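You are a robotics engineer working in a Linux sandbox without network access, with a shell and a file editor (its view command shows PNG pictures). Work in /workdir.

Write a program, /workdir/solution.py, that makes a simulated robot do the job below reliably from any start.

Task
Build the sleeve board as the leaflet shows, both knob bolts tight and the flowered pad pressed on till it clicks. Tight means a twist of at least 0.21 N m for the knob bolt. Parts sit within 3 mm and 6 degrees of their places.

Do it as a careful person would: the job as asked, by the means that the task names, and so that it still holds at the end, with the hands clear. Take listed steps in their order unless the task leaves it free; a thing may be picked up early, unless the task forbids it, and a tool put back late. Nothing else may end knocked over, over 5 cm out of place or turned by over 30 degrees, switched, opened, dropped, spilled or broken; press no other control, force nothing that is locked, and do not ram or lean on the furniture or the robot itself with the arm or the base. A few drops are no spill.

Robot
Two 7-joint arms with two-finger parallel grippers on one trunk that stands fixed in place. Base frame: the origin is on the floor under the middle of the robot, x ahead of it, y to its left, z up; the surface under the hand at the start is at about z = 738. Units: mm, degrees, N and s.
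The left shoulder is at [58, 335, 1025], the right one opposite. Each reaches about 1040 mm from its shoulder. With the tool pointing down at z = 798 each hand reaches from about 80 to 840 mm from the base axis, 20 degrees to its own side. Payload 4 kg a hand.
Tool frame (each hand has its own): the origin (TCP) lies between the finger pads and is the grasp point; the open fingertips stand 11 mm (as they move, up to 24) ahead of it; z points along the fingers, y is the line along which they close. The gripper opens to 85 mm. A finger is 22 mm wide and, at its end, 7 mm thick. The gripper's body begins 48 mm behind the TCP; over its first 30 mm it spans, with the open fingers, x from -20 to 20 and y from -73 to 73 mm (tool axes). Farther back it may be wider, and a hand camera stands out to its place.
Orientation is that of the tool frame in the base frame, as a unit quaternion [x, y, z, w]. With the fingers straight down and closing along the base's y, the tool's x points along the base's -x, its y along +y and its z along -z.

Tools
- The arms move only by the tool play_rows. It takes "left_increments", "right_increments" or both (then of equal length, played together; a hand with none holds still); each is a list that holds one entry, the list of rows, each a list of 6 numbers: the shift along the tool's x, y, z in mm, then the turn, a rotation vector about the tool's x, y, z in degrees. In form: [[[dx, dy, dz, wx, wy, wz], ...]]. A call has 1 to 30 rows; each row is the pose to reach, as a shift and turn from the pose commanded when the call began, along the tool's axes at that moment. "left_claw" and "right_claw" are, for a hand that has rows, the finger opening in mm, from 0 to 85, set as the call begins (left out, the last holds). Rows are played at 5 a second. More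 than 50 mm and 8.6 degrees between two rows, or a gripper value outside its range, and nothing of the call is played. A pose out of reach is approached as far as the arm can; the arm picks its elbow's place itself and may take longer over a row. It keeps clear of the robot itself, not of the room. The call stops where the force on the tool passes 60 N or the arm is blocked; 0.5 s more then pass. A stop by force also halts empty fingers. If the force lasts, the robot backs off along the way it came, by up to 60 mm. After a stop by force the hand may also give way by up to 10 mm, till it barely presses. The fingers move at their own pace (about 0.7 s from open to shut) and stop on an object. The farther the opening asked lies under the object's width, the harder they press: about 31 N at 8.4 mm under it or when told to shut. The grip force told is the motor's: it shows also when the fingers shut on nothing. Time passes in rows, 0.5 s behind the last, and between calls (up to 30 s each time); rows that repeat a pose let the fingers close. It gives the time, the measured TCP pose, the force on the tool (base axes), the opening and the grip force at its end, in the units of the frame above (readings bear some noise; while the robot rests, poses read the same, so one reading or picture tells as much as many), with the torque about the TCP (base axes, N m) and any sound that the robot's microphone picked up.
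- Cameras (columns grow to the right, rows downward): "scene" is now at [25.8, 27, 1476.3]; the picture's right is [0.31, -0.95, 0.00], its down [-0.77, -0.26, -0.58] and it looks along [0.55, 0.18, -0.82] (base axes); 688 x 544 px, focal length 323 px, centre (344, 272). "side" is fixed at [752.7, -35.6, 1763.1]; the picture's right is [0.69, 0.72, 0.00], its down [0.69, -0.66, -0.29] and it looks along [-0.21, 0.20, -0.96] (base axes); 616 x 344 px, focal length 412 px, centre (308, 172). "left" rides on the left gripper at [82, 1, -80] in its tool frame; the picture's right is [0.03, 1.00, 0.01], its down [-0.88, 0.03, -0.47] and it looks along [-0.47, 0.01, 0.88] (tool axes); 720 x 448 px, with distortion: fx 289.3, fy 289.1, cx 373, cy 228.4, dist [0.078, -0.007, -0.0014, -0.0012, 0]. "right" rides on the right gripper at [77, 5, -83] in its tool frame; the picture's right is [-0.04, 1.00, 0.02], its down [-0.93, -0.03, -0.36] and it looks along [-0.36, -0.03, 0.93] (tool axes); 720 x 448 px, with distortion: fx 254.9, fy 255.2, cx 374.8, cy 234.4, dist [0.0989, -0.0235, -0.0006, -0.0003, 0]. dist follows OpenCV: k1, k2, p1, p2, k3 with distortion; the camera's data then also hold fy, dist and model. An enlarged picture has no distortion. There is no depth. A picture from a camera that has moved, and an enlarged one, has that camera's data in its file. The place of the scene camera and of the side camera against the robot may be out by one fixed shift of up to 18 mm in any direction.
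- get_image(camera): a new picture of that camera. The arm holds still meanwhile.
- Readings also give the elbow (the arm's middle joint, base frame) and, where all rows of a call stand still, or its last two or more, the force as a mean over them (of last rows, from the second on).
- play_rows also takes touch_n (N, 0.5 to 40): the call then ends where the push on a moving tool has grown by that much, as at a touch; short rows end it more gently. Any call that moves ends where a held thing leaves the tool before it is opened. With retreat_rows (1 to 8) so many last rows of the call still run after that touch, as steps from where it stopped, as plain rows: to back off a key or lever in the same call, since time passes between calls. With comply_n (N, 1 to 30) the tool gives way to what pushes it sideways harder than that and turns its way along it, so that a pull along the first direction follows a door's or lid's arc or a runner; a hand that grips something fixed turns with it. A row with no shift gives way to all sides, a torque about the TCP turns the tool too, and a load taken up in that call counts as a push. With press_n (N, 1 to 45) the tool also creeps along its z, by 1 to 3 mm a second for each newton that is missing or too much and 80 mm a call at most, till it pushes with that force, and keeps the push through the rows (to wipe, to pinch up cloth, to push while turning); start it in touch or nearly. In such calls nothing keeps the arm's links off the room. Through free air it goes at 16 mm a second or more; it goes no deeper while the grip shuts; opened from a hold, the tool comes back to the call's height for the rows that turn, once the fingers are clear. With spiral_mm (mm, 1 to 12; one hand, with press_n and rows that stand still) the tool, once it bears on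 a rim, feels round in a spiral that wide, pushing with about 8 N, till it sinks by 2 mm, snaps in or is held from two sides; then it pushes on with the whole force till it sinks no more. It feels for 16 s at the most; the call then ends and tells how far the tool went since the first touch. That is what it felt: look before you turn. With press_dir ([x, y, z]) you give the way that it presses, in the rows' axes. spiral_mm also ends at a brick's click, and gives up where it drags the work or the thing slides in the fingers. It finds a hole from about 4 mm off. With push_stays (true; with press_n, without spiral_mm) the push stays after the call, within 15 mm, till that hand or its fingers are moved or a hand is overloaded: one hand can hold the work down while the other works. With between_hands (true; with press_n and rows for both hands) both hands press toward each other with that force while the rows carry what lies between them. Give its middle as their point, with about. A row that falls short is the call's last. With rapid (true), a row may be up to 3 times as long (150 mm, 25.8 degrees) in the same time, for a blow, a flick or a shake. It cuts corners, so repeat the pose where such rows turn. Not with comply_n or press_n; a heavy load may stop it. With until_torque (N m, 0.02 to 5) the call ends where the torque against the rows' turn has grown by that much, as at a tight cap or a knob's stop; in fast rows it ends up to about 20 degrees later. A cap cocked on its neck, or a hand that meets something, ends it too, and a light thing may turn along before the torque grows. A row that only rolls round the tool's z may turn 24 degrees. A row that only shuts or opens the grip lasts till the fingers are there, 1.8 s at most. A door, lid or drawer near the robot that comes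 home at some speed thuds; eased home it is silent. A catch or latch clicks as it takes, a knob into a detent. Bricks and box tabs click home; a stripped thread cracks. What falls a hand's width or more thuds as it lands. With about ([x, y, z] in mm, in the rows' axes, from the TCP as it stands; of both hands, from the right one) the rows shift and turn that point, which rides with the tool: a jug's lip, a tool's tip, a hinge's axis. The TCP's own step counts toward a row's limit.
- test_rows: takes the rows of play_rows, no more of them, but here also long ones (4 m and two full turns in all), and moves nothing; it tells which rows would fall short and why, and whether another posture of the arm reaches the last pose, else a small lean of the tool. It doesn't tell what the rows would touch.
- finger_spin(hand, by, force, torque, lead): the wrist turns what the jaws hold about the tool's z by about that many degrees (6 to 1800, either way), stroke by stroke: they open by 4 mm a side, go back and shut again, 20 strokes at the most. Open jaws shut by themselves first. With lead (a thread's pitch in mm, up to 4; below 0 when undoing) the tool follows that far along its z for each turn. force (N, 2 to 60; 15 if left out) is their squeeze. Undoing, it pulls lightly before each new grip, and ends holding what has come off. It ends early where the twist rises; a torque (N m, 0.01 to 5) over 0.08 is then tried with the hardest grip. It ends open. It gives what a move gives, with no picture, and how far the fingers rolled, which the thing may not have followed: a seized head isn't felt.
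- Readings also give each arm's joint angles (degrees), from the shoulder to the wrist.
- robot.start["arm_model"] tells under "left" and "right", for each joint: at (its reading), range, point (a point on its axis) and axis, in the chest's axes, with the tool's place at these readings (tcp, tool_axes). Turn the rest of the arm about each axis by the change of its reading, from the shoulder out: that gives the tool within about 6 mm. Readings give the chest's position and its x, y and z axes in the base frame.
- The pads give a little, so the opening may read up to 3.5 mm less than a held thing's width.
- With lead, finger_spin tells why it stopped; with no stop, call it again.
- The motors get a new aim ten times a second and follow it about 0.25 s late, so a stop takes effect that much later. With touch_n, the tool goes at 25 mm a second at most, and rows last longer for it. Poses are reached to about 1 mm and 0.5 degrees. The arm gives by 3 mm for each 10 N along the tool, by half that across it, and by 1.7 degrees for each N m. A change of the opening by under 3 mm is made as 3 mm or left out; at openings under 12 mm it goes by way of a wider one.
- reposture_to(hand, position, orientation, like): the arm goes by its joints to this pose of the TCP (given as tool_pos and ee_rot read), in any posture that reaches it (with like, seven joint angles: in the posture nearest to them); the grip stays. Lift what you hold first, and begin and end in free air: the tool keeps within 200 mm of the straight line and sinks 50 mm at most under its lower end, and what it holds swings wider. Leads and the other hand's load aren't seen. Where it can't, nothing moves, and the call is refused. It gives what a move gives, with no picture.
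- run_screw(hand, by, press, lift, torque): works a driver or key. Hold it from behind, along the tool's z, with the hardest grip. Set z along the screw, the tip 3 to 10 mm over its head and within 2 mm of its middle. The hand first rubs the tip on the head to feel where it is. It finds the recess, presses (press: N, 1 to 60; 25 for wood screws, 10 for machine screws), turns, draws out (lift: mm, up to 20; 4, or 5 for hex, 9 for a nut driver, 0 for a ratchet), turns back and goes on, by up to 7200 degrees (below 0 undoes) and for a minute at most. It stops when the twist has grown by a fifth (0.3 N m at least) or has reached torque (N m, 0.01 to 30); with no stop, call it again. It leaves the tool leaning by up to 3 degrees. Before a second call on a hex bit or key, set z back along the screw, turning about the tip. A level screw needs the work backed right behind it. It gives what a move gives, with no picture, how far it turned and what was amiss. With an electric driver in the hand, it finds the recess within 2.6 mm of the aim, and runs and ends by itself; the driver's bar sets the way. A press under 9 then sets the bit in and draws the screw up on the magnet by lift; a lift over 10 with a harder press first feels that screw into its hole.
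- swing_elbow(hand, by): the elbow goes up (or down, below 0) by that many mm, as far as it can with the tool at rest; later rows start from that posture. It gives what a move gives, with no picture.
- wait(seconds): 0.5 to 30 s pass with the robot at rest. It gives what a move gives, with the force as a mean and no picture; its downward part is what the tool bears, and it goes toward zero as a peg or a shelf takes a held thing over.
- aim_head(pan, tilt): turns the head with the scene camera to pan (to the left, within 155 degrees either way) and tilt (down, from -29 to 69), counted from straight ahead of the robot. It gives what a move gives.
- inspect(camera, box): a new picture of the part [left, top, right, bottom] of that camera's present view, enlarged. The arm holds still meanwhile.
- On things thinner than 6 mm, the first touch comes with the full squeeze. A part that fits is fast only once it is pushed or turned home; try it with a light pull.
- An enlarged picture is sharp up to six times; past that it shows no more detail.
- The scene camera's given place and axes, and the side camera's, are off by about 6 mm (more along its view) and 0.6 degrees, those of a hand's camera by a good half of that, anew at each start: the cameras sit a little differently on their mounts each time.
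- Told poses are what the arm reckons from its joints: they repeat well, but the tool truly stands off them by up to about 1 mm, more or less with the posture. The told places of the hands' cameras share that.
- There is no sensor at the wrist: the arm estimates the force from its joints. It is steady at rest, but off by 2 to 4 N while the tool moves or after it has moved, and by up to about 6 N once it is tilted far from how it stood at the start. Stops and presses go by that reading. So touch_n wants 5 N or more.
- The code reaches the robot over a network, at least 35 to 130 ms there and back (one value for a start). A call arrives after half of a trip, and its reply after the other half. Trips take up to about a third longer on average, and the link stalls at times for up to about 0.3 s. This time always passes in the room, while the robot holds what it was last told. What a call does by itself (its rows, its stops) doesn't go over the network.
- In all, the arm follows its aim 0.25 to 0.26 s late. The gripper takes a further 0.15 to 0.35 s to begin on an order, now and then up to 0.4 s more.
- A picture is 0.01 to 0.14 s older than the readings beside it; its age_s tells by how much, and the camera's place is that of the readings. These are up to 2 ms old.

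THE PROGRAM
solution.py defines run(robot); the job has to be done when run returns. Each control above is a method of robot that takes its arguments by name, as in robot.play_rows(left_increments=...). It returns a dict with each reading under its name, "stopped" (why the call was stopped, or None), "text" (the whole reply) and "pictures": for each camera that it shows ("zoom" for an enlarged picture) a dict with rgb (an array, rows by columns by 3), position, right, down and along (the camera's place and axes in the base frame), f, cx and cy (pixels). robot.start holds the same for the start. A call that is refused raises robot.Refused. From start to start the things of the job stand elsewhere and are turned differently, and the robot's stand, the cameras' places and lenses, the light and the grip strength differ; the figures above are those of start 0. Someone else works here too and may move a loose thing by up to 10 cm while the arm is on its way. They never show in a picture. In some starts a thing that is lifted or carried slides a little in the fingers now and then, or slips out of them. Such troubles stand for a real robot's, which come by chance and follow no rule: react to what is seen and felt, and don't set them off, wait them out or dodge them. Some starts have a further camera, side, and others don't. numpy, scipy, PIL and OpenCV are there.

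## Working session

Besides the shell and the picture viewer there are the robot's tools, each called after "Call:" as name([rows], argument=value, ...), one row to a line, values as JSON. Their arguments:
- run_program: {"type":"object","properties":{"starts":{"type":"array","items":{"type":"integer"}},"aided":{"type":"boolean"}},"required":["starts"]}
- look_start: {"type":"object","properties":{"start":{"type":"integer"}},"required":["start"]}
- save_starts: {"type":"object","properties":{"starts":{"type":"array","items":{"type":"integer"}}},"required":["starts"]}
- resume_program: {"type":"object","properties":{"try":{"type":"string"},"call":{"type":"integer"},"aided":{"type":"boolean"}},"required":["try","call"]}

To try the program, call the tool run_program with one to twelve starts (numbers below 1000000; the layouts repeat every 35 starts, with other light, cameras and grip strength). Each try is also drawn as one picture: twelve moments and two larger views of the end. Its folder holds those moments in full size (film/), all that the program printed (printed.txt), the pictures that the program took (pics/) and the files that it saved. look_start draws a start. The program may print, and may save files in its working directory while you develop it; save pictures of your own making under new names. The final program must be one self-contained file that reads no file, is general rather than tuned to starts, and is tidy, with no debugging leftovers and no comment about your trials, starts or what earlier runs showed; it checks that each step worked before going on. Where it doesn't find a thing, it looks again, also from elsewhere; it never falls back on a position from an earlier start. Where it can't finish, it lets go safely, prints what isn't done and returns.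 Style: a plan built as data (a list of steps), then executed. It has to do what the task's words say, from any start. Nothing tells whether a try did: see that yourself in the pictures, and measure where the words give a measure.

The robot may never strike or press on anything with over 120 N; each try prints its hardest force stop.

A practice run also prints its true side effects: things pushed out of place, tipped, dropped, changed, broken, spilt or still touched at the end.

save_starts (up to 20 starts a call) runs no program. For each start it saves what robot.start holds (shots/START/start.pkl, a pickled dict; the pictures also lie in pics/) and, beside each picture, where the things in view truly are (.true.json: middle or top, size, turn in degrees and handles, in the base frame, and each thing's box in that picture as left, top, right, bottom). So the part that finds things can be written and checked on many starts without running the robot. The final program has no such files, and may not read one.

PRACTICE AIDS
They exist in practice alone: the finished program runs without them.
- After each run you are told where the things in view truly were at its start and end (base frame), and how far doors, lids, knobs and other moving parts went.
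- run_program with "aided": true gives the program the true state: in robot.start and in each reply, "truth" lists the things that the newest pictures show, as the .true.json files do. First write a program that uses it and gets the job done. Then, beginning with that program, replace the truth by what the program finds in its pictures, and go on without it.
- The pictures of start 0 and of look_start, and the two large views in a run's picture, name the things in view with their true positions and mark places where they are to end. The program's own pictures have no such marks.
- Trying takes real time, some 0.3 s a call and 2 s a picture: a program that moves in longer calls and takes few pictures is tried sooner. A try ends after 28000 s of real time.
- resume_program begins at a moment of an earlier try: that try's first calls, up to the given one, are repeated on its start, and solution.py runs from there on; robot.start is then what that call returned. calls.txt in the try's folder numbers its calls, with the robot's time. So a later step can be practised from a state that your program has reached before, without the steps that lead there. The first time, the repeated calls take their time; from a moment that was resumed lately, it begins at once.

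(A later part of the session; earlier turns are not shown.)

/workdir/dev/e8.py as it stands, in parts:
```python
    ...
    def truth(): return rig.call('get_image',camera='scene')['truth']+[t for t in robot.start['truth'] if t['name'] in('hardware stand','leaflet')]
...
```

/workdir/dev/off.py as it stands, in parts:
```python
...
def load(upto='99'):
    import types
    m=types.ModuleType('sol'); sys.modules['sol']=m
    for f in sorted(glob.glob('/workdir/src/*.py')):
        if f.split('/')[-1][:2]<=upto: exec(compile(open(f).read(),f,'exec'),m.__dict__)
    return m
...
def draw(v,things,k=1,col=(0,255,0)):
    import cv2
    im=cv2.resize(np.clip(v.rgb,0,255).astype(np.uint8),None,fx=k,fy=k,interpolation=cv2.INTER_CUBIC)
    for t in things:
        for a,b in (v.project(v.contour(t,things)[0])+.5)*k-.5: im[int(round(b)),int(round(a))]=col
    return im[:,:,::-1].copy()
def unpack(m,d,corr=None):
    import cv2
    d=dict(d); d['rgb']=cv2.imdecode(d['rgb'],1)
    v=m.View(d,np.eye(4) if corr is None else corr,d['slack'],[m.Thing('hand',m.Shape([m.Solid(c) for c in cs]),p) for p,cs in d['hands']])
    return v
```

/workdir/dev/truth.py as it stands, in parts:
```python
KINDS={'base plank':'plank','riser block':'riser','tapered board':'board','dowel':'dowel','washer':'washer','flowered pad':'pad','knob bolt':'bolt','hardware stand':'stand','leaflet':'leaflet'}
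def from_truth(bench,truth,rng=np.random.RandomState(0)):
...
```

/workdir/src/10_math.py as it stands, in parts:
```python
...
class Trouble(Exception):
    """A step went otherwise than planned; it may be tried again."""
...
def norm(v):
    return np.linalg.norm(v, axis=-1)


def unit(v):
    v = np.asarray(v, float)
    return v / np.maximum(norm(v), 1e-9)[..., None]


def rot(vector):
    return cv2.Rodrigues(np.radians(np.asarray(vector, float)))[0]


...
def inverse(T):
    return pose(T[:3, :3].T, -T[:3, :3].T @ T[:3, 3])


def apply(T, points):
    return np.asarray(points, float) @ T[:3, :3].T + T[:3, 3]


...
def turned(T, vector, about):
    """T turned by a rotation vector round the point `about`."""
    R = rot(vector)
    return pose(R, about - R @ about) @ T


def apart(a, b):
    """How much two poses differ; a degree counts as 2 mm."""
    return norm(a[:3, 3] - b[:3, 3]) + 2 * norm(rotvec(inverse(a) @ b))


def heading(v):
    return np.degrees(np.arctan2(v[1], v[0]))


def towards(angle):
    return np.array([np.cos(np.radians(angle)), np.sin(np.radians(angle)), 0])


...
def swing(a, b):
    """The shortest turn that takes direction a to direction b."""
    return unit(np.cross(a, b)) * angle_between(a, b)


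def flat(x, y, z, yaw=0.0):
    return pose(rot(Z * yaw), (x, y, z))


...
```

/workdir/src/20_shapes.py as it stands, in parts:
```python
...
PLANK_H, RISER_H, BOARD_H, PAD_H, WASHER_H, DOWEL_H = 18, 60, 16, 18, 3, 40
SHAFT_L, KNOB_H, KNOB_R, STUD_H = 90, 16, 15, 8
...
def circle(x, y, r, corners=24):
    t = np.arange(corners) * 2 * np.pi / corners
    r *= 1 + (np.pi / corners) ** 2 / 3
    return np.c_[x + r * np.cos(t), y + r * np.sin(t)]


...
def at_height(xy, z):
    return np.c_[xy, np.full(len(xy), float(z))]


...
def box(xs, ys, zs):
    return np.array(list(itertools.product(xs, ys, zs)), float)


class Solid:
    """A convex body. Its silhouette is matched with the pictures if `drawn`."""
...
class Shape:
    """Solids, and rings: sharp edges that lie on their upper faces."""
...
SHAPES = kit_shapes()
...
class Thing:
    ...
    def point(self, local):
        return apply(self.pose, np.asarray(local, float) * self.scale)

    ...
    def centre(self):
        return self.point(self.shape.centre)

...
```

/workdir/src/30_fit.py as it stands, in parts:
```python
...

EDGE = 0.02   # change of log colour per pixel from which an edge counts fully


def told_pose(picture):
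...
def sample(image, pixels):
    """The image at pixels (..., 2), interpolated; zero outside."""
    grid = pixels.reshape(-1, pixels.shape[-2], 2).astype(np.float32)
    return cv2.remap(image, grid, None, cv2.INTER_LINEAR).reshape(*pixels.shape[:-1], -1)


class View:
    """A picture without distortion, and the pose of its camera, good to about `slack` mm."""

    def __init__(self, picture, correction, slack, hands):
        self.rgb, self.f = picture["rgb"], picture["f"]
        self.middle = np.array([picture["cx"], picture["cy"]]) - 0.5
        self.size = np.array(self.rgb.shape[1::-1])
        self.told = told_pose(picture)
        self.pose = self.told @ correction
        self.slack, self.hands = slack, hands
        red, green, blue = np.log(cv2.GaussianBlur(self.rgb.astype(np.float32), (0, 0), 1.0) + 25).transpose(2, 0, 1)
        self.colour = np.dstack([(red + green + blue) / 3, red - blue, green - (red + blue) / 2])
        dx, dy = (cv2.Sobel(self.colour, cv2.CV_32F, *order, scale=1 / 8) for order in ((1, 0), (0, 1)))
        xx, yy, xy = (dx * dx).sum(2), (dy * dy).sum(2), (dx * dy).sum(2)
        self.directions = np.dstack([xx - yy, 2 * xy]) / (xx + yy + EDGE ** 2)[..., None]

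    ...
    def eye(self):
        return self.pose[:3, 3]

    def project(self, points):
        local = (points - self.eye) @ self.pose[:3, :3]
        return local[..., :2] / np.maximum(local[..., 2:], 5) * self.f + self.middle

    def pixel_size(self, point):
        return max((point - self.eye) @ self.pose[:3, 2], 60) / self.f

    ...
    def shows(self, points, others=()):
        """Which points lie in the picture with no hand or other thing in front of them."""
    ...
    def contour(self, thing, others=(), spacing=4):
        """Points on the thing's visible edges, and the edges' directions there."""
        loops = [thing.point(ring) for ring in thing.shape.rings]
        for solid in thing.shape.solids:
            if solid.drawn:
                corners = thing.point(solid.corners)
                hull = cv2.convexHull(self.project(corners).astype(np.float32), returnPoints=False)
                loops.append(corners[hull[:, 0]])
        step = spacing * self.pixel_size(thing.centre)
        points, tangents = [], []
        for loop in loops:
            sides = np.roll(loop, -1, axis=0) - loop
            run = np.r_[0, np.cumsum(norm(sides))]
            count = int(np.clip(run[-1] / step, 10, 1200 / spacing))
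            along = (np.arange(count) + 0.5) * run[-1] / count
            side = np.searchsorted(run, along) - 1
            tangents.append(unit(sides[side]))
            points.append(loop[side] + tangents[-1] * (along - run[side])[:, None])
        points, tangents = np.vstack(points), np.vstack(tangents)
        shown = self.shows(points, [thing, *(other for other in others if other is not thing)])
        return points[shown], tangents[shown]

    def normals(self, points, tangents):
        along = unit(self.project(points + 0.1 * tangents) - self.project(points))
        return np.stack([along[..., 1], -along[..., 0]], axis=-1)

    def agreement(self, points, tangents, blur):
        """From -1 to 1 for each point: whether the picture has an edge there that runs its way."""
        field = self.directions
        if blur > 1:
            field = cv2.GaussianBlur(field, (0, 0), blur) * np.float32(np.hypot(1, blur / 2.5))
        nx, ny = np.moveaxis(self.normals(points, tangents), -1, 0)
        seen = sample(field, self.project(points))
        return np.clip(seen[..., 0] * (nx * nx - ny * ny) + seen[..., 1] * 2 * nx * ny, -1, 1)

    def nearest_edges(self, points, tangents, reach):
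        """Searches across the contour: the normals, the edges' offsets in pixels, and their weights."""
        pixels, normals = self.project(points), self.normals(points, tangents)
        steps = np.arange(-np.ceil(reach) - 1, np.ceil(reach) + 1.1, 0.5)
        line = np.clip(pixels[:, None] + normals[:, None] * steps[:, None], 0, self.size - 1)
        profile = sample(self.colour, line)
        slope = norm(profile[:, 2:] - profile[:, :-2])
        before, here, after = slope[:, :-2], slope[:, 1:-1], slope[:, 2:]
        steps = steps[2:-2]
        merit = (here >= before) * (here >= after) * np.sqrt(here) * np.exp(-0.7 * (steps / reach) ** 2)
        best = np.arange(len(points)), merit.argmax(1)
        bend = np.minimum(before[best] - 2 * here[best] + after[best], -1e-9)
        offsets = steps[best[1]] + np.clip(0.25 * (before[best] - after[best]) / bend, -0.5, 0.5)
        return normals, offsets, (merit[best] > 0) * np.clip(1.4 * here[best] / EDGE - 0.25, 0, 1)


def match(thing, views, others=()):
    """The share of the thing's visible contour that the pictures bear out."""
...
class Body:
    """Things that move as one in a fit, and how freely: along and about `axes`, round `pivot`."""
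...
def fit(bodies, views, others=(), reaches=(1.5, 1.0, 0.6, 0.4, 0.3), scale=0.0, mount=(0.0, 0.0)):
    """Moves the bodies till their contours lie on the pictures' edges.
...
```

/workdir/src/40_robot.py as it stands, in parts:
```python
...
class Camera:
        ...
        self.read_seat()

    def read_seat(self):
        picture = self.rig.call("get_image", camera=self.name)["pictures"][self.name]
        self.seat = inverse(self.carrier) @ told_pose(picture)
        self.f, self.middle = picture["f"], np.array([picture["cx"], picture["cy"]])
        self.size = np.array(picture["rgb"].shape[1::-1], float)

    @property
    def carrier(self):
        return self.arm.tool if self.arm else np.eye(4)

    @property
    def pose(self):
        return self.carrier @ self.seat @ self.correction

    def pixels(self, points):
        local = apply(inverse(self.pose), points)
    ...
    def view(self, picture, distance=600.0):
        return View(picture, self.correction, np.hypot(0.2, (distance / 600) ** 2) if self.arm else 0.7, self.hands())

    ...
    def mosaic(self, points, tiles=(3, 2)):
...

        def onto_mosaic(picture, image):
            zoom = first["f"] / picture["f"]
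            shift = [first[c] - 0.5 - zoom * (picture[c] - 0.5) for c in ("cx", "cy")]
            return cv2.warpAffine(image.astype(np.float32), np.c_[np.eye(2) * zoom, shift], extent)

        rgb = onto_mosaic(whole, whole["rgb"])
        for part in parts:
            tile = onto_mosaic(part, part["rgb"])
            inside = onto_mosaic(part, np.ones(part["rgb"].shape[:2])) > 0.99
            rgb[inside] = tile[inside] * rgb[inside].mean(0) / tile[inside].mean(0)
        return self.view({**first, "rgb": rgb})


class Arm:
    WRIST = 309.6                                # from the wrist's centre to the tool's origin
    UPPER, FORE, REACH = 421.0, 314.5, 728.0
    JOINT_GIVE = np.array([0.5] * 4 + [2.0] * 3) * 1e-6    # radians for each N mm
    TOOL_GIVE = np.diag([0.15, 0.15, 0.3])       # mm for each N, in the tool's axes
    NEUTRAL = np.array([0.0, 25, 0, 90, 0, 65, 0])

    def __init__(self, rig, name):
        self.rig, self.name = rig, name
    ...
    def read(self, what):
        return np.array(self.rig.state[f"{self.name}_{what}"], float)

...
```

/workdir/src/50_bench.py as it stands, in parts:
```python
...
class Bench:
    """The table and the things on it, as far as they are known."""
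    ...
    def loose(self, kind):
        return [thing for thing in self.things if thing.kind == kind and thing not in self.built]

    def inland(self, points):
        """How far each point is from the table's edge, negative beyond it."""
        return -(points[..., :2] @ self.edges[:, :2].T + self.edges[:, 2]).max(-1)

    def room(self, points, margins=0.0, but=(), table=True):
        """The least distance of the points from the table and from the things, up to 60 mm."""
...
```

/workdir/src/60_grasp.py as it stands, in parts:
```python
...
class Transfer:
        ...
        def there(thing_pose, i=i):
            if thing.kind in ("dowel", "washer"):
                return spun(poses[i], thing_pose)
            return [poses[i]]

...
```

View /tmp/m.png

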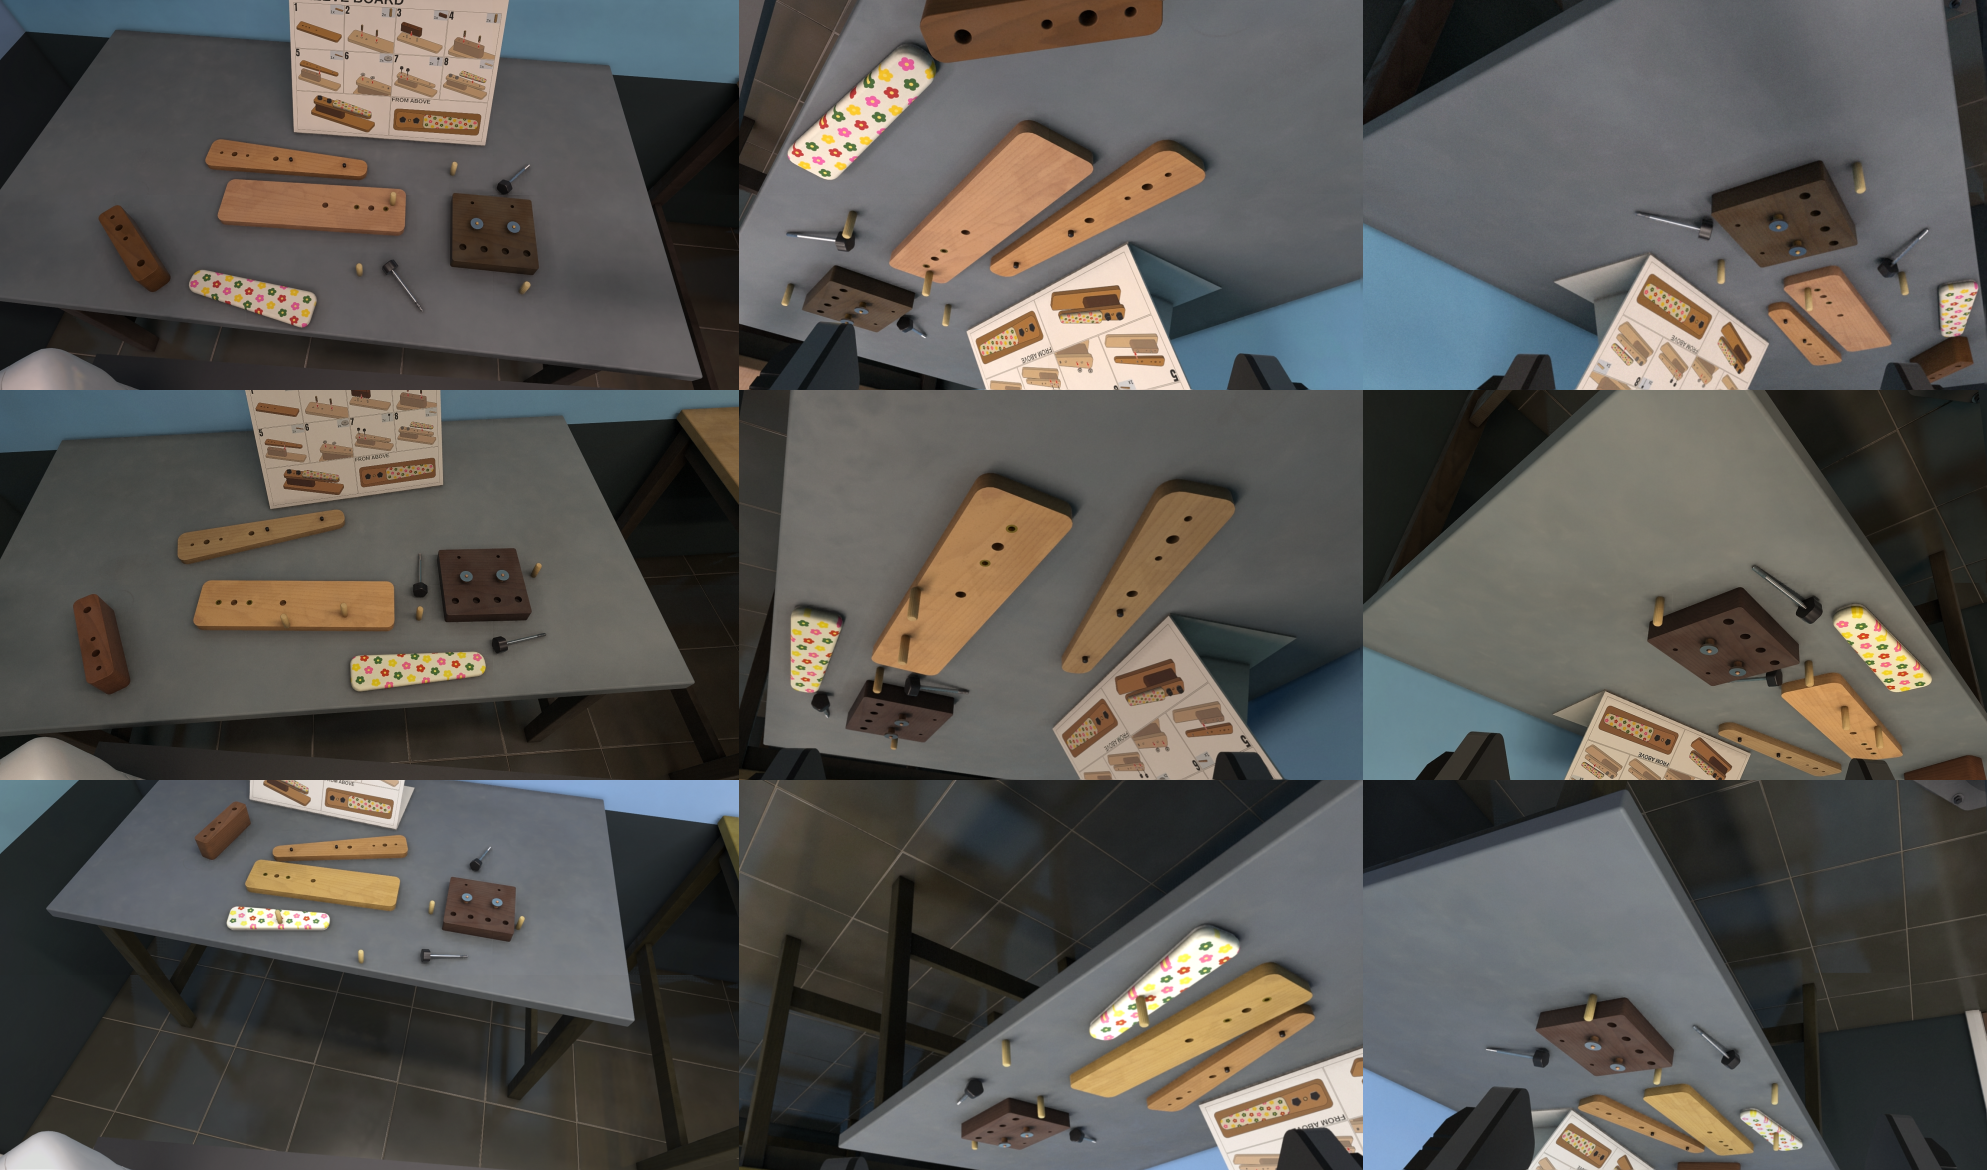

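```bash
cd /workdir && python3 - <<'E'
s=open('src/30_fit.py').read()
old=s[s.index("        red, green, blue = np.log("):s.index("    @property\n    def eye")]
new='''        smooth = cv2.GaussianBlur(self.rgb.astype(np.float32), (0, 0), 1.0)
        self.colour = cv2.transform(np.log(smooth + 25), OPPONENTS)
        xx = yy = xy = 0
        for channel in range(3):
            dx, dy = (cv2.Sobel(self.colour[..., channel], cv2.CV_32F, *order, scale=1 / 8) for order in ((1, 0), (0, 1)))
            xx, yy, xy = xx + dx * dx, yy + dy * dy, xy + dx * dy
        self.directions = np.dstack([xx - yy, 2 * xy]) / (xx + yy + EDGE ** 2)[..., None]

'''
s=s.replace(old,new).replace("counts fully\n","counts fully\nOPPONENTS = np.array([[1 / 3, 1 / 3, 1 / 3], [1, 0, -1], [-0.5, 1, -0.5]])   # brightness, redness, greenness\n")
open('src/30_fit.py','w').write(s)
s=open('src/40_robot.py').read()
old=s[s.index("        def onto_mosaic("):s.index("class Arm:")]
new='''        def onto_mosaic(picture, image):
            zoom = first["f"] / picture["f"]
            shift = [first[c] - 0.5 - zoom * (picture[c] - 0.5) for c in ("cx", "cy")]
            return cv2.warpAffine(image, np.c_[np.eye(2) * zoom, shift], extent)

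        rgb = onto_mosaic(whole, whole["rgb"])
        for part in parts:
            inside = onto_mosaic(part, np.full(part["rgb"].shape[:2], 255, np.uint8)) == 255
            tile = onto_mosaic(part, part["rgb"])[inside]
            shared = rgb[inside].any(1)
            rgb[inside] = np.clip(tile * (rgb[inside][shared].mean(0) / tile[shared].mean(0)) + 0.5, 0, 255)
        return self.view({**first, "rgb": rgb})


'''
open('src/40_robot.py','w').write(s.replace(old,new))
E
cat > dev/sv.py <<'E'
"""load survey data"""
import sys,glob,pickle; sys.path.insert(0,'/workdir/dev'); from off import *
m=use(globals()); exec(open('/workdir/dev/truth.py').read(),m.__dict__); from_truth=m.from_truth; KINDS=m.KINDS
def loadsv(path,cal=True,k=3):
    if '/' not in path: path=f'/workdir/runs/{path}/survey.pkl'
    d,tr,c=pickle.load(open(path,'rb'))
    vs=[unpack(m,x,c['corr'][i] if cal and c else None) for i,x in enumerate(d[:k])]
    tb=Bench(None); from_truth(tb,tr)
    return vs,tb,c
ALL=[f'020_start{n}' for n in (3,4,5,7,17,18,20,21,22,26,28,34)]
OLD=['017_start0','017_start12','017_start29','016_start9']
E
cat > /tmp/c.py <<'E'
import sys; sys.path.insert(0,'/workdir/dev'); from sv import *
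import collections
D=collections.defaultdict(list)
for n in ALL+OLD:
    vs,tb,c=loadsv(n)
    if not c: continue
    for i,v in enumerate(vs):
        sp=box(range(380,800,15),range(-350,450,15),[tb.level]); sp=sp[v.shows(sp)]
        col=sample(v.colour,v.project(sp)); near=norm((col[:,None]-col)*(.5,1,1))<.05; base=col[near[near.sum(1).argmax()]].mean(0)
        hull=ConvexHull(np.vstack([t.point(t.shape.cloud)[:,:2] for t in tb.things if t.kind!='leaflet'])).equations; tb.edges=hull
        sp=box(range(200,950,15),range(-550,650,15),[tb.level]); sp=sp[tb.inland(sp)>0]; sp=sp[[tb.room(p[None],table=False)>6 for p in sp]]
        ok=np.all([v.shows(sp+d,tb.things) for d in (4*X,-4*X,4*Y,-4*Y)],0)
        D['table',i>0]+=list(sample(v.colour,v.project(sp[ok]))-base)
        for t in tb.things:
            if t.kind=='bolt': continue
            p=t.point([[*t.shape.centre[:2]+(0,12)*np.array(t.kind not in('dowel','washer'))+(0,8)*np.array(t.kind=='washer'),t.shape.high[2] if t.kind not in('dowel','leaflet') else 20 if t.kind=='dowel' else -100]])
            if v.shows(p,[o for o in tb.things if o is not t])[0]: D[t.kind,i>0].append(sample(v.colour,v.project(p))[0]-base)
for k in sorted(D): print(k,len(D[k]),*np.percentile(D[k],[.5,10,50,90,99.5],axis=0).T)
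E
python3 /tmp/c.py
```

```text
('board', False) 14 [0.03 0.04 0.13 0.25 0.31] [0.48 0.48 0.61 0.74 0.87] [-0.03 -0.01  0.04  0.11  0.17]
('board', True) 28 [-0.9   0.01  0.11  0.24  0.32] [0.27 0.42 0.5  0.66 0.83] [-0.03 -0.01  0.02  0.07  0.15]
('dowel', False) 55 [-0.24 -0.03  0.15  0.29  0.57] [0.38 0.42 0.5  0.59 0.63] [-0.01  0.    0.06  0.1   0.12]
('dowel', True) 108 [-0.52 -0.33 -0.08  0.17  0.37] [0.12 0.35 0.44 0.57 0.66] [-0.03  0.01  0.05  0.09  0.12]
('leaflet', False) 6 [0.02 0.19 0.41 0.53 0.58] [0.06 0.08 0.13 0.16 0.17] [-0.01 -0.01 -0.01  0.01  0.01]
('leaflet', True) 12 [-0.21  0.37  0.54  0.61  0.62] [0.06 0.1  0.14 0.18 0.56] [-0.03 -0.02  0.    0.02  0.03]
('pad', False) 14 [0.42 0.44 0.53 0.65 0.71] [0.14 0.14 0.16 0.18 0.19] [0.   0.02 0.04 0.06 0.06]
('pad', True) 27 [0.41 0.43 0.49 0.67 0.72] [0.15 0.16 0.19 0.22 0.26] [0.01 0.02 0.04 0.06 0.07]
('plank', False) 14 [0.12 0.16 0.24 0.32 0.39] [0.49 0.51 0.58 0.67 0.69] [0.   0.01 0.04 0.06 0.08]
('plank', True) 28 [0.11 0.14 0.25 0.33 0.4 ] [0.47 0.48 0.56 0.64 0.69] [-0.    0.01  0.03  0.06  0.08]
('riser', False) 14 [-0.51 -0.48 -0.37 -0.23 -0.17] [0.45 0.54 0.64 0.73 0.76] [-0.13 -0.09 -0.02  0.04  0.04]
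('riser', True) 18 [-0.45 -0.43 -0.29 -0.18 -0.06] [0.45 0.49 0.58 0.65 0.74] [-0.12 -0.08 -0.03  0.03  0.03]
('stand', False) 14 [-0.53 -0.48 -0.37 -0.29 -0.28] [0.27 0.28 0.34 0.41 0.45] [-0.09 -0.07 -0.04  0.01  0.01]
('stand', True) 28 [-0.69 -0.48 -0.34 -0.25 -0.19] [0.16 0.19 0.28 0.39 0.46] [-0.08 -0.06 -0.04  0.01  0.02]
('table', False) 7306 [-0.58 -0.14 -0.02  0.06  0.1 ] [-0.04 -0.02  0.01  0.03  0.06] [-0.02 -0.01 -0.    0.01  0.02]
('table', True) 12171 [-0.97 -0.14 -0.02  0.06  0.1 ] [-0.05 -0.02  0.01  0.04  0.23] [-0.03 -0.01 -0.    0.01  0.02]
('washer', False) 28 [-0.03 -0.01  0.08  0.15  0.19] [-0.32 -0.31 -0.24 -0.2  -0.18] [0.   0.01 0.02 0.06 0.08]
('washer', True) 54 [-0.4  -0.21 -0.04  0.08  0.22] [-0.31 -0.27 -0.16  0.09  0.38] [-0.02 -0.01  0.01  0.04  0.08]
```

```bash
cd /workdir && python3 - <<'E'
s=open('src/30_fit.py').read()
old=s[s.index("        step = spacing * self.pixel_size(thing.centre)"):s.index("        shown = self.shows(points, [thing, *(other")]
new='''        step = spacing * self.pixel_size(thing.centre)
        points, tangents = np.hstack([along_loop(loop, step, 1200 / spacing) for loop in loops])
'''
s=s.replace(old,new)
s=s.replace('''class View:
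''','''def along_loop(loop, step, most=300):
    """Evenly spaced points on a closed line, and its directions there."""
    sides = np.roll(loop, -1, axis=0) - loop
    run = np.r_[0, np.cumsum(norm(sides))]
    count = int(np.clip(run[-1] / step, 10, most))
    along = (np.arange(count) + 0.5) * run[-1] / count
    side = np.searchsorted(run, along) - 1
    return np.array([loop[side] + unit(sides[side]) * (along - run[side])[:, None], unit(sides[side])])


class View:
''')
old=s[s.index("        field = self.directions\n"):s.index("        return np.clip(seen[..., 0]")]
new='''        field, pixels = self.directions, self.project(points)
        if blur > 1:
            low = np.clip(pixels.reshape(-1, 2).min(0) - 3 * blur, 0, self.size - 9).astype(int)
            high = np.clip(pixels.reshape(-1, 2).max(0) + 3 * blur, low + 9, self.size).astype(int)
            field = cv2.GaussianBlur(field[low[1]:high[1], low[0]:high[0]], (0, 0), blur)
            field, pixels = field * np.float32(np.hypot(1, blur / 2.5)), pixels - low
        nx, ny = np.moveaxis(self.normals(points, tangents), -1, 0)
        seen = sample(field, pixels)
'''
s=s.replace(old,new)
old=s[s.index("    grid = pixels.reshape(-1, pixels.shape[-2], 2)"):s.index("def along_loop")]
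new='''    count = pixels.size // 2
    grid = np.resize(pixels.astype(np.float32), (count // 512 + 1, 512, 2))
    found = cv2.remap(image, grid, None, cv2.INTER_LINEAR).reshape(grid.size // 2, -1)
    return found[:count].reshape(*pixels.shape[:-1], found.shape[1])


'''
s=s.replace(old,new)
s=s.replace('''    def nearest_edges(self''','''    def discount(self, thing, others):
        """Takes the edges of a known thing out of further searches."""
        for pixel in self.project(self.contour(thing, others, spacing=1.5)[0]).round().astype(int):
            cv2.circle(self.directions, pixel.tolist(), 3, (0, 0), -1)

    def nearest_edges(self''')
open('src/30_fit.py','w').write(s)
E
cat > src/70_survey.py <<'E'


# ---------------------------------------------------------------- finding the table and the parts

KIT = {"plank": 1, "stand": 1, "riser": 1, "board": 1, "pad": 1, "washer": 2, "bolt": 2, "dowel": 4}
AREA = (200, 1020), (-620, 700)     # in which things are sought

# Which pixels may show a kind of thing, by brightness, redness and greenness against the table.
LOOKS = {
    "table": lambda light, red, green: (np.abs(light + 0.1) < 0.3) & (np.abs(red) < 0.09) & (np.abs(green) < 0.05),
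    "leaflet": lambda light, red, green: (light > 0.2) & (np.abs(red - 0.12) < 0.16),
    "plank": lambda light, red, green: (light > -0.2) & (red > 0.3),
    "board": lambda light, red, green: (light > -0.25) & (red > 0.3),
    "riser": lambda light, red, green: (light < 0.1) & (red > 0.25),
    "stand": lambda light, red, green: (light < 0) & (red > 0.1),
    "pad": lambda light, red, green: (light > 0.2) | (red > 0.2) | (green > 0.12),
    "dowel": lambda light, red, green: red > 0.22,
    "washer": lambda light, red, green: (red < 0.12) & (green < 0.15) & (light > -0.45),
    "bolt": lambda light, red, green: (light < -0.25) & (red < 0.14),
}

# The round parts as cylinders (radius, from, to) on their axis; the first one has the colour above.
CYLINDERS = {"dowel": [(5.9, 0, DOWEL_H)], "washer": [(12, 0, WASHER_H)],
             "bolt": [(KNOB_R - 1, SHAFT_L, SHAFT_L + KNOB_H), (2.85, 0, SHAFT_L - 10)]}


def raster(step, z):
    xs, ys = (np.arange(low, high, step) for low, high in AREA)
    return np.dstack([*np.meshgrid(xs, ys, indexing="ij"), np.full((len(xs), len(ys)), z)])


def looks_like(kind, view, bench, points):
    """For each point, whether the picture has the colour of that kind of thing there."""
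    spots = box(range(380, 800, 25), range(-350, 450, 25), [bench.level])
    colours = sample(view.colour, np.clip(view.project(spots), 0, view.size - 1))
    alike = norm((colours[:, None] - colours) * (0.5, 1, 1)) < 0.05
    table = colours[alike[(alike * view.shows(spots)).sum(1).argmax()]].mean(0)
    return LOOKS[kind](*np.moveaxis(sample(view.colour, view.project(points)) - table, -1, 0))


def morph(mask, operation, size):
    return cv2.morphologyEx(mask.astype(np.uint8), operation, cv2.getStructuringElement(cv2.MORPH_ELLIPSE, (size, size)))


def largest_patch(mask):
    labels = cv2.connectedComponents(morph(mask, cv2.MORPH_OPEN, 5))[1]
    return labels == 1 + np.bincount(labels.ravel(), minlength=2)[1:].argmax()


def find_table(bench, view):
    spots = raster(3, bench.level)
    bare = looks_like("table", view, bench, spots)
    light = sample(view.colour, view.project(spots))[..., 0]
    smooth = cv2.morphologyEx(light, cv2.MORPH_GRADIENT, np.ones((3, 3))) < 0.09
    top = largest_patch(morph(bare & smooth, cv2.MORPH_CLOSE, 2))
    if top.sum() < 10000:
        raise Trouble("the table is not in view")
    bench.edges = ConvexHull(spots[top][:, :2]).equations


def find_leaflet(bench, view):
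    """The leaflet leans back from its lower edge; all the room behind that is kept clear of."""
    spots = raster(3, bench.level) + 150 * X
    white = looks_like("leaflet", view, bench, spots) & (bench.inland(spots) > 0)
    white[white] = view.shows(spots[white], bench.things)
    sheet = spots[largest_patch(morph(white, cv2.MORPH_CLOSE, 3))]
    if len(sheet) < 500:
        return None
    hull = ConvexHull(sheet[:, :2])
    lengths = norm(np.diff(sheet[hull.simplices], axis=1))[:, 0]
    frame = flat(0, 0, bench.level, heading(-hull.equations[(lengths * -hull.equations[:, 0] ** 5).argmax()]))
    local = apply(inverse(frame), sheet)
    front = local[:, 0].min()
    foot = local[local[:, 0] < front + 25, 1]
    sides = foot.min() - 5, foot.max() + 5
    corners = np.vstack([box((front - 3, front + 220), sides, [0]), box((front + 130, front + 220), sides, [295])])
    return Thing("leaflet", Shape([Solid(corners, False)]), frame)


def peaks(places, scores, apart_by, count):
    """The indices of the best scores, no two of them close together."""
    scores = scores.copy()
    for _ in range(count):
        if len(scores) and np.isfinite(scores.max()):
            best = scores.argmax()
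            scores[norm(places - places[best]) < apart_by] = -np.inf
            yield best


def flat_candidates(bench, kind, view):
    """Poses in which the upper outline of a large part lies on edges round its colour."""
    shape = SHAPES[kind]
    corners = shape.solids[0].corners
    top = corners[:, 2].max() * (0.6 if kind == "pad" else 1)
    rim = at_height(corners[ConvexHull(corners[:, :2]).vertices, :2] - shape.centre[:2], 0) * bench.scale
    spots = raster(5, bench.level + top * bench.scale)
    coloured = morph(looks_like(kind, view, bench, spots), cv2.MORPH_CLOSE, 7)
    spots = spots[cv2.distanceTransform(coloured, cv2.DIST_L2, 3) * 5 > 0.55 * rim[:, 1].max()]
    spots = spots[(bench.inland(spots) > 0) & view.shows(spots - Z * top / 2, bench.things)]
    points, tangents = along_loop(rim, 10, 44)
    turns = np.array([rot(Z * yaw).T for yaw in range(0, 360, 3)])
    scores = np.zeros((len(spots), len(turns)))
    for first in range(0, len(spots), 40):
        some = slice(first, first + 40)
        scores[some] = view.agreement(spots[some, None, None] + points @ turns, tangents @ turns,
                                      3.5 / view.pixel_size(spots[first])).mean(-1)
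    for i in peaks(spots, scores.max(1, initial=0), 30, 4):
        origin = pose(turns[scores[i].argmax()].T, spots[i]) @ pose(p=-np.r_[shape.centre[:2], top] * bench.scale)
        for yaw in range(0, 360, 90 if kind == "stand" else 180):
            yield Thing(kind, shape, turned(origin, Z * yaw, spots[i]), bench.scale)


def relief(bench):
    """A function that gives the height of the table, or of the large part on it, under points."""
    corner = np.array(AREA)[:, 0]
    tops = np.zeros(np.ptp(AREA, axis=1)[::-1], np.float32)
    solids = [thing.point(solid.corners) for thing in bench.things if not thing.shape.is_round
              for solid in thing.shape.solids]
    for corners in sorted(solids, key=lambda corners: corners[:, 2].max()):
        footprint = cv2.convexHull((corners[:, :2] - corner).round().astype(np.int32))
        cv2.fillConvexPoly(tops, footprint, corners[:, 2].max() - bench.level)
    return lambda points: bench.level + sample(tops, points[..., :2] - corner)[..., 0]


def rod_agreement(view, cylinders, centres, axes, tolerance):
    """How well the outline of a round part lies on edges, for many places and directions at once."""
    sight = unit(centres - view.eye)
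    across = unit(np.cross(axes, sight))
    frames = np.stack([np.cross(axes, across) * np.sign((axes * sight).sum(1))[:, None], across, axes], axis=1)
    scores = []
    for r, start, end in cylinders:
        sides = [((0, y, z), Z) for y in (-r, r) for z in np.linspace(start, end, int((end - start) / 7) + 3)[1:-1]]
        ends = [(r * towards(angle) + Z * (end if abs(angle) < 90 else start), towards(angle + 90))
                for angle in (-50, -17, 17, 50, 130, 163, 197, 230) if r > 4]
        points, tangents = np.array(sides + ends).transpose(1, 0, 2)
        scores.append(view.agreement(centres[:, None] + points @ frames, tangents @ frames,
                                     tolerance / view.pixel_size(centres.mean(0))).mean(1))
    return np.mean(scores, axis=0)


def round_candidates(bench, kind, views):
    """Poses of a round part, resting in any way on the table or on a large part, that all views bear out."""
    middle = np.mean(CYLINDERS[kind][0][1:])
    cylinders = (np.array(CYLINDERS[kind]) - (0, middle, middle)) * bench.scale
    ground = relief(bench)

    def scores_of(centres, axes, tolerance):
        total = np.zeros(len(centres))
        for view in views:
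            shown = view.shows(centres, bench.things)
            total += np.where(shown, -0.3 * ~looks_like(kind, view, bench, centres + 7 * X * (kind == "washer")), 0.2)
            for some in np.array_split(np.flatnonzero(shown), shown.sum() // 4000 + 1)[:shown.sum()]:
                total[some] += rod_agreement(view, cylinders, centres[some], axes[some], tolerance)
        return total / len(views)

    step, tilts, heading_step = {"dowel": (3, (0, 45, 68, 90), 20), "washer": (2.5, (0,), 360),
                                 "bolt": (4, range(54, 125, 7), 4)}[kind]
    spots = raster(step, 0).reshape(-1, 3)
    spots = spots[bench.inland(spots) > 0]
    spots[:, 2] = ground(spots) + {"dowel": 13, "washer": 1, "bolt": 13}[kind]
    votes = np.zeros(len(spots))
    for view in views:
        size = int(2.6 * cylinders[0, 0] / view.pixel_size(spots.mean(0))) + 8
        busy = sample(cv2.blur(np.float32(norm(view.directions) > 0.35), (size, size)), view.project(spots))[:, 0]
        coloured = np.mean([looks_like(kind, view, bench, spots + 0.5 * cylinders[0, 0] * side) for side in (X, -X, Y, -Y)], 0)
        votes += np.where(view.shows(spots, bench.things), 2 * ((busy > 0.04) & (coloured > 0.4)) - 0.9, 0)
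    spots = spots[votes > 0]
    directions = [rot(Z * yaw) @ rot(Y * tilt) @ Z for tilt in tilts for yaw in range(0, 360, heading_step if tilt else 360)]
    centres, axes = np.repeat(spots, len(directions), axis=0), np.tile(directions, (len(spots), 1))
    DBG.append((kind, len(spots), len(centres)))
    if not len(centres):
        return
    centres[:, 2] = np.max([ground(centres + z * axes) + r * norm(axes[:, :2]) - z * axes[:, 2]
                            for r, start, end in cylinders for z in np.linspace(start, end, int((end - start) / 8) + 2)], axis=0)
    chance = np.random.default_rng(0)
    for i in peaks(centres, scores_of(centres, axes, 0.6 * step), 1.5 * cylinders[0, 0], 2 * KIT[kind] + 2):
        centre, axis = centres[i], axes[i]
        for reach in (2.5, 1.8, 1.2, 0.8):
            moves = chance.normal(0, reach, (2, 400, 3)) * np.linspace(0, 1.3, 400)[:, None]
            tries = centre + moves[0], unit(axis + moves[1] / np.abs(cylinders).max())
            scores = scores_of(*tries, 0.6 * reach)
            centre, axis = (values[scores.argmax()] for values in tries)
        thing = Thing(kind, SHAPES[kind], pose(rot(swing(Z, axis)), centre - axis * middle * bench.scale), bench.scale)
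        thing.score = scores.max()
        yield thing
DBG=[]
E
cat > /tmp/t.py <<'E'
import sys; sys.path.insert(0,'/workdir/dev'); from sv import *
for n in (sys.argv[1:] or ALL+OLD):
    vs,tb,c=loadsv(n,False,1); v=vs[0]; b=Bench(None); t0=time.time()
    find_table(b,v); out=[]
    for k in list(KIT)[:5]:
        cs=[]
        for t in flat_candidates(b,k,v):
            fit([Body([t],(5,5,0),(.4,.4,2))],[v],b.things,(8,5,3,1.5,1,.5),scale=.03)
            cs.append((match(t,[v],b.things),t))
        cs.sort(key=lambda c:-c[0]); t=cs[0][1]; b.things.append(t); tr=[x for x in tb.things if x.kind==k][0]
        if k=='plank': b.scale=t.scale
        wrong=[q for q,o in cs if apart(o.pose,t.pose)>15]
        out.append('%s %.2f/%.2f d%.0f'%(k,cs[0][0],max(wrong),apart(t.pose,tr.pose)))
    lf=find_leaflet(b,v); tl=[x for x in tb.things if x.kind=='leaflet']
    print(n,*out,'%.1fs'%(time.time()-t0), lf and lf.point(lf.shape.solids[0].corners[:2])[:,:2].round().ravel(), tl and tl[0].point(tl[0].shape.solids[0].corners[[2,0]])[:,:2].round().ravel(),len(b.edges))
E
python3 /tmp/t.py
```

```text
020_start3 plank 0.90/0.89 d651 stand 0.97/0.91 d16 riser 1.00/0.97 d15 board 1.00/0.85 d14 pad 0.88/0.81 d11 5.4s [ 966. -107.  898.  320.] [] 17
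020_start4 plank 0.98/0.96 d7 stand 0.92/0.87 d4 riser 1.00/0.91 d9 board 1.00/0.85 d8 pad 0.87/0.76 d10 6.9s [792. -14. 862. 394.] [] 14
020_start5 plank 0.97/0.97 d13 stand 0.88/0.87 d373 riser 0.98/0.92 d14 board 1.00/0.86 d16 pad 0.89/0.83 d14 6.8s [ 839. -308.  929.  146.] [] 16
020_start7 plank 1.00/0.93 d11 stand 0.98/0.78 d10 riser 1.00/0.90 d15 board 1.00/0.78 d15 pad 0.89/0.72 d12 9.5s [ 614. -198.  623.  241.] [ 622. -190.  637.  227.] 16
020_start17 plank 0.98/0.95 d14 stand 0.96/0.94 d8 riser 1.00/0.93 d19 board 0.99/0.84 d17 pad 0.89/0.80 d15 7.3s [863. -42. 835. 386.] [] 18
020_start18 plank 0.86/0.85 d628 stand 0.96/0.87 d22 riser 1.00/0.92 d27 board 1.00/0.83 d25 pad 0.83/0.79 d22 7.5s [800. -27. 900. 402.] [] 19
020_start20 plank 0.77/0.75 d57 stand 0.97/0.89 d46 riser 1.00/0.85 d55 board 1.00/0.79 d55 pad 0.90/0.81 d45 5.3s [ 912.   10. 1002.  399.] [] 12
020_start21 plank 0.89/0.83 d638 stand 0.98/0.93 d23 riser 1.00/0.92 d26 board 1.00/0.83 d23 pad 0.90/0.78 d21 8.0s [ 727. -155.  813.  293.] [ 730. -168.  804.  254.] 16
020_start22 plank 0.99/0.94 d12 stand 0.98/0.91 d12 riser 1.00/0.90 d13 board 1.00/0.81 d11 pad 0.89/0.77 d14 8.3s [ 763. -113.  656.  294.] [753. -96. 658. 286.] 12
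020_start26 plank 0.99/0.94 d11 stand 0.97/0.90 d15 riser 0.99/0.93 d8 board 1.00/0.80 d10 pad 0.83/0.76 d18 7.5s [ 722. -178.  844.  256.] [ 717. -187.  837.  232.] 15
020_start28 plank 0.88/0.86 d640 stand 0.99/0.90 d6 riser 0.99/0.90 d6 board 1.00/0.83 d5 pad 0.92/0.70 d4 8.8s [825. -75. 754. 326.] [] 21
020_start34 plank 0.79/0.77 d14 stand 0.97/0.87 d13 riser 0.99/0.87 d12 board 1.00/0.78 d11 pad 0.91/0.69 d19 6.7s [ 813. -423.  889.   -4.] [] 16
017_start0 plank 0.97/0.94 d9 stand 0.97/0.92 d16 riser 1.00/0.93 d16 board 1.00/0.87 d16 pad 0.88/0.82 d10 7.4s [807.  43. 715. 478.] [819.  41. 735. 473.] 14
017_start12 plank 0.98/0.95 d15 stand 0.97/0.88 d13 riser 1.00/0.92 d19 board 1.00/0.80 d20 pad 0.73/0.73 d1064 7.3s [ 762. -215.  801.  218.] [ 778. -201.  814.  218.] 19
017_start29 plank 0.98/0.95 d16 stand 0.94/0.91 d14 riser 1.00/0.96 d19 board 1.00/0.83 d22 pad 0.77/0.77 d640 5.4s [910.  47. 885. 295.] [] 11
016_start9 plank 0.99/0.93 d16 stand 0.84/0.80 d377 riser 1.00/0.87 d16 board 1.00/0.80 d16 pad 0.91/0.70 d14 7.2s [713. -43. 831. 361.] [725. -52. 827. 331.] 20
```

```bash
cd /workdir && cat > /tmp/t2.py <<'E'
import sys; sys.path.insert(0,'/workdir/dev'); from sv import *
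rows=[]
for n in ('017_start12','017_start29','020_start18'):
    vs,tb,c=loadsv(n,True,1); v=vs[0]; b=Bench(None); b.level,b.scale=c['level'],c['scale']
    find_table(b,v); b.things=[t for t in tb.things if t.kind in('plank','board','riser','stand')]; tr=tb.loose('pad')[0]
    row=[]
    for t in [tr]+list(flat_candidates(b,'pad',v))[:2]:
        d0=apart(t.pose,tr.pose)
        if t is not tr: fit([Body([t],(5,5,0),(.4,.4,2))],[v],b.things,(8,5,3,1.5,1,.5),scale=.03)
        print(n,d0,apart(t.pose,tr.pose),t.scale/b.scale,match(t,[v],b.things))
        x,y=v.project(t.centre).astype(int); row.append(cv2.getRectSubPix(draw(v,[t]),(400,200),(int(x),int(y))))
    rows.append(np.hstack(row))
cv2.imwrite('/tmp/m.png',cv2.resize(np.vstack(rows),None,fx=1.5,fy=1.5))
E
python3 /tmp/t2.py
```

```text
017_start12 0.0 0.0 1.000831604327377 0.835820895522388
017_start12 7.13178484893026 3.6692751507112655 0.9707272161486682 0.7435897435897436
017_start12 746.9866909938879 736.6827920035018 0.967737175097313 0.3917525773195876
017_start29 0.0 0.0 1.000616248843406 0.8134715025906736
017_start29 8.512639057356298 2.443122159018971 0.9806548012976901 0.7936507936507936
017_start29 759.8238179098248 742.2898548186042 0.9652612124521194 0.6612903225806451
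020_start18 0.0 0.0 0.9946606829842322 0.5169082125603864
020_start18 5.757440628484078 3.4689795440966336 0.979709907376615 0.8235294117647058
020_start18 769.6124921161536 762.2173686198023 0.9768511846008938 0.4088669950738916
```

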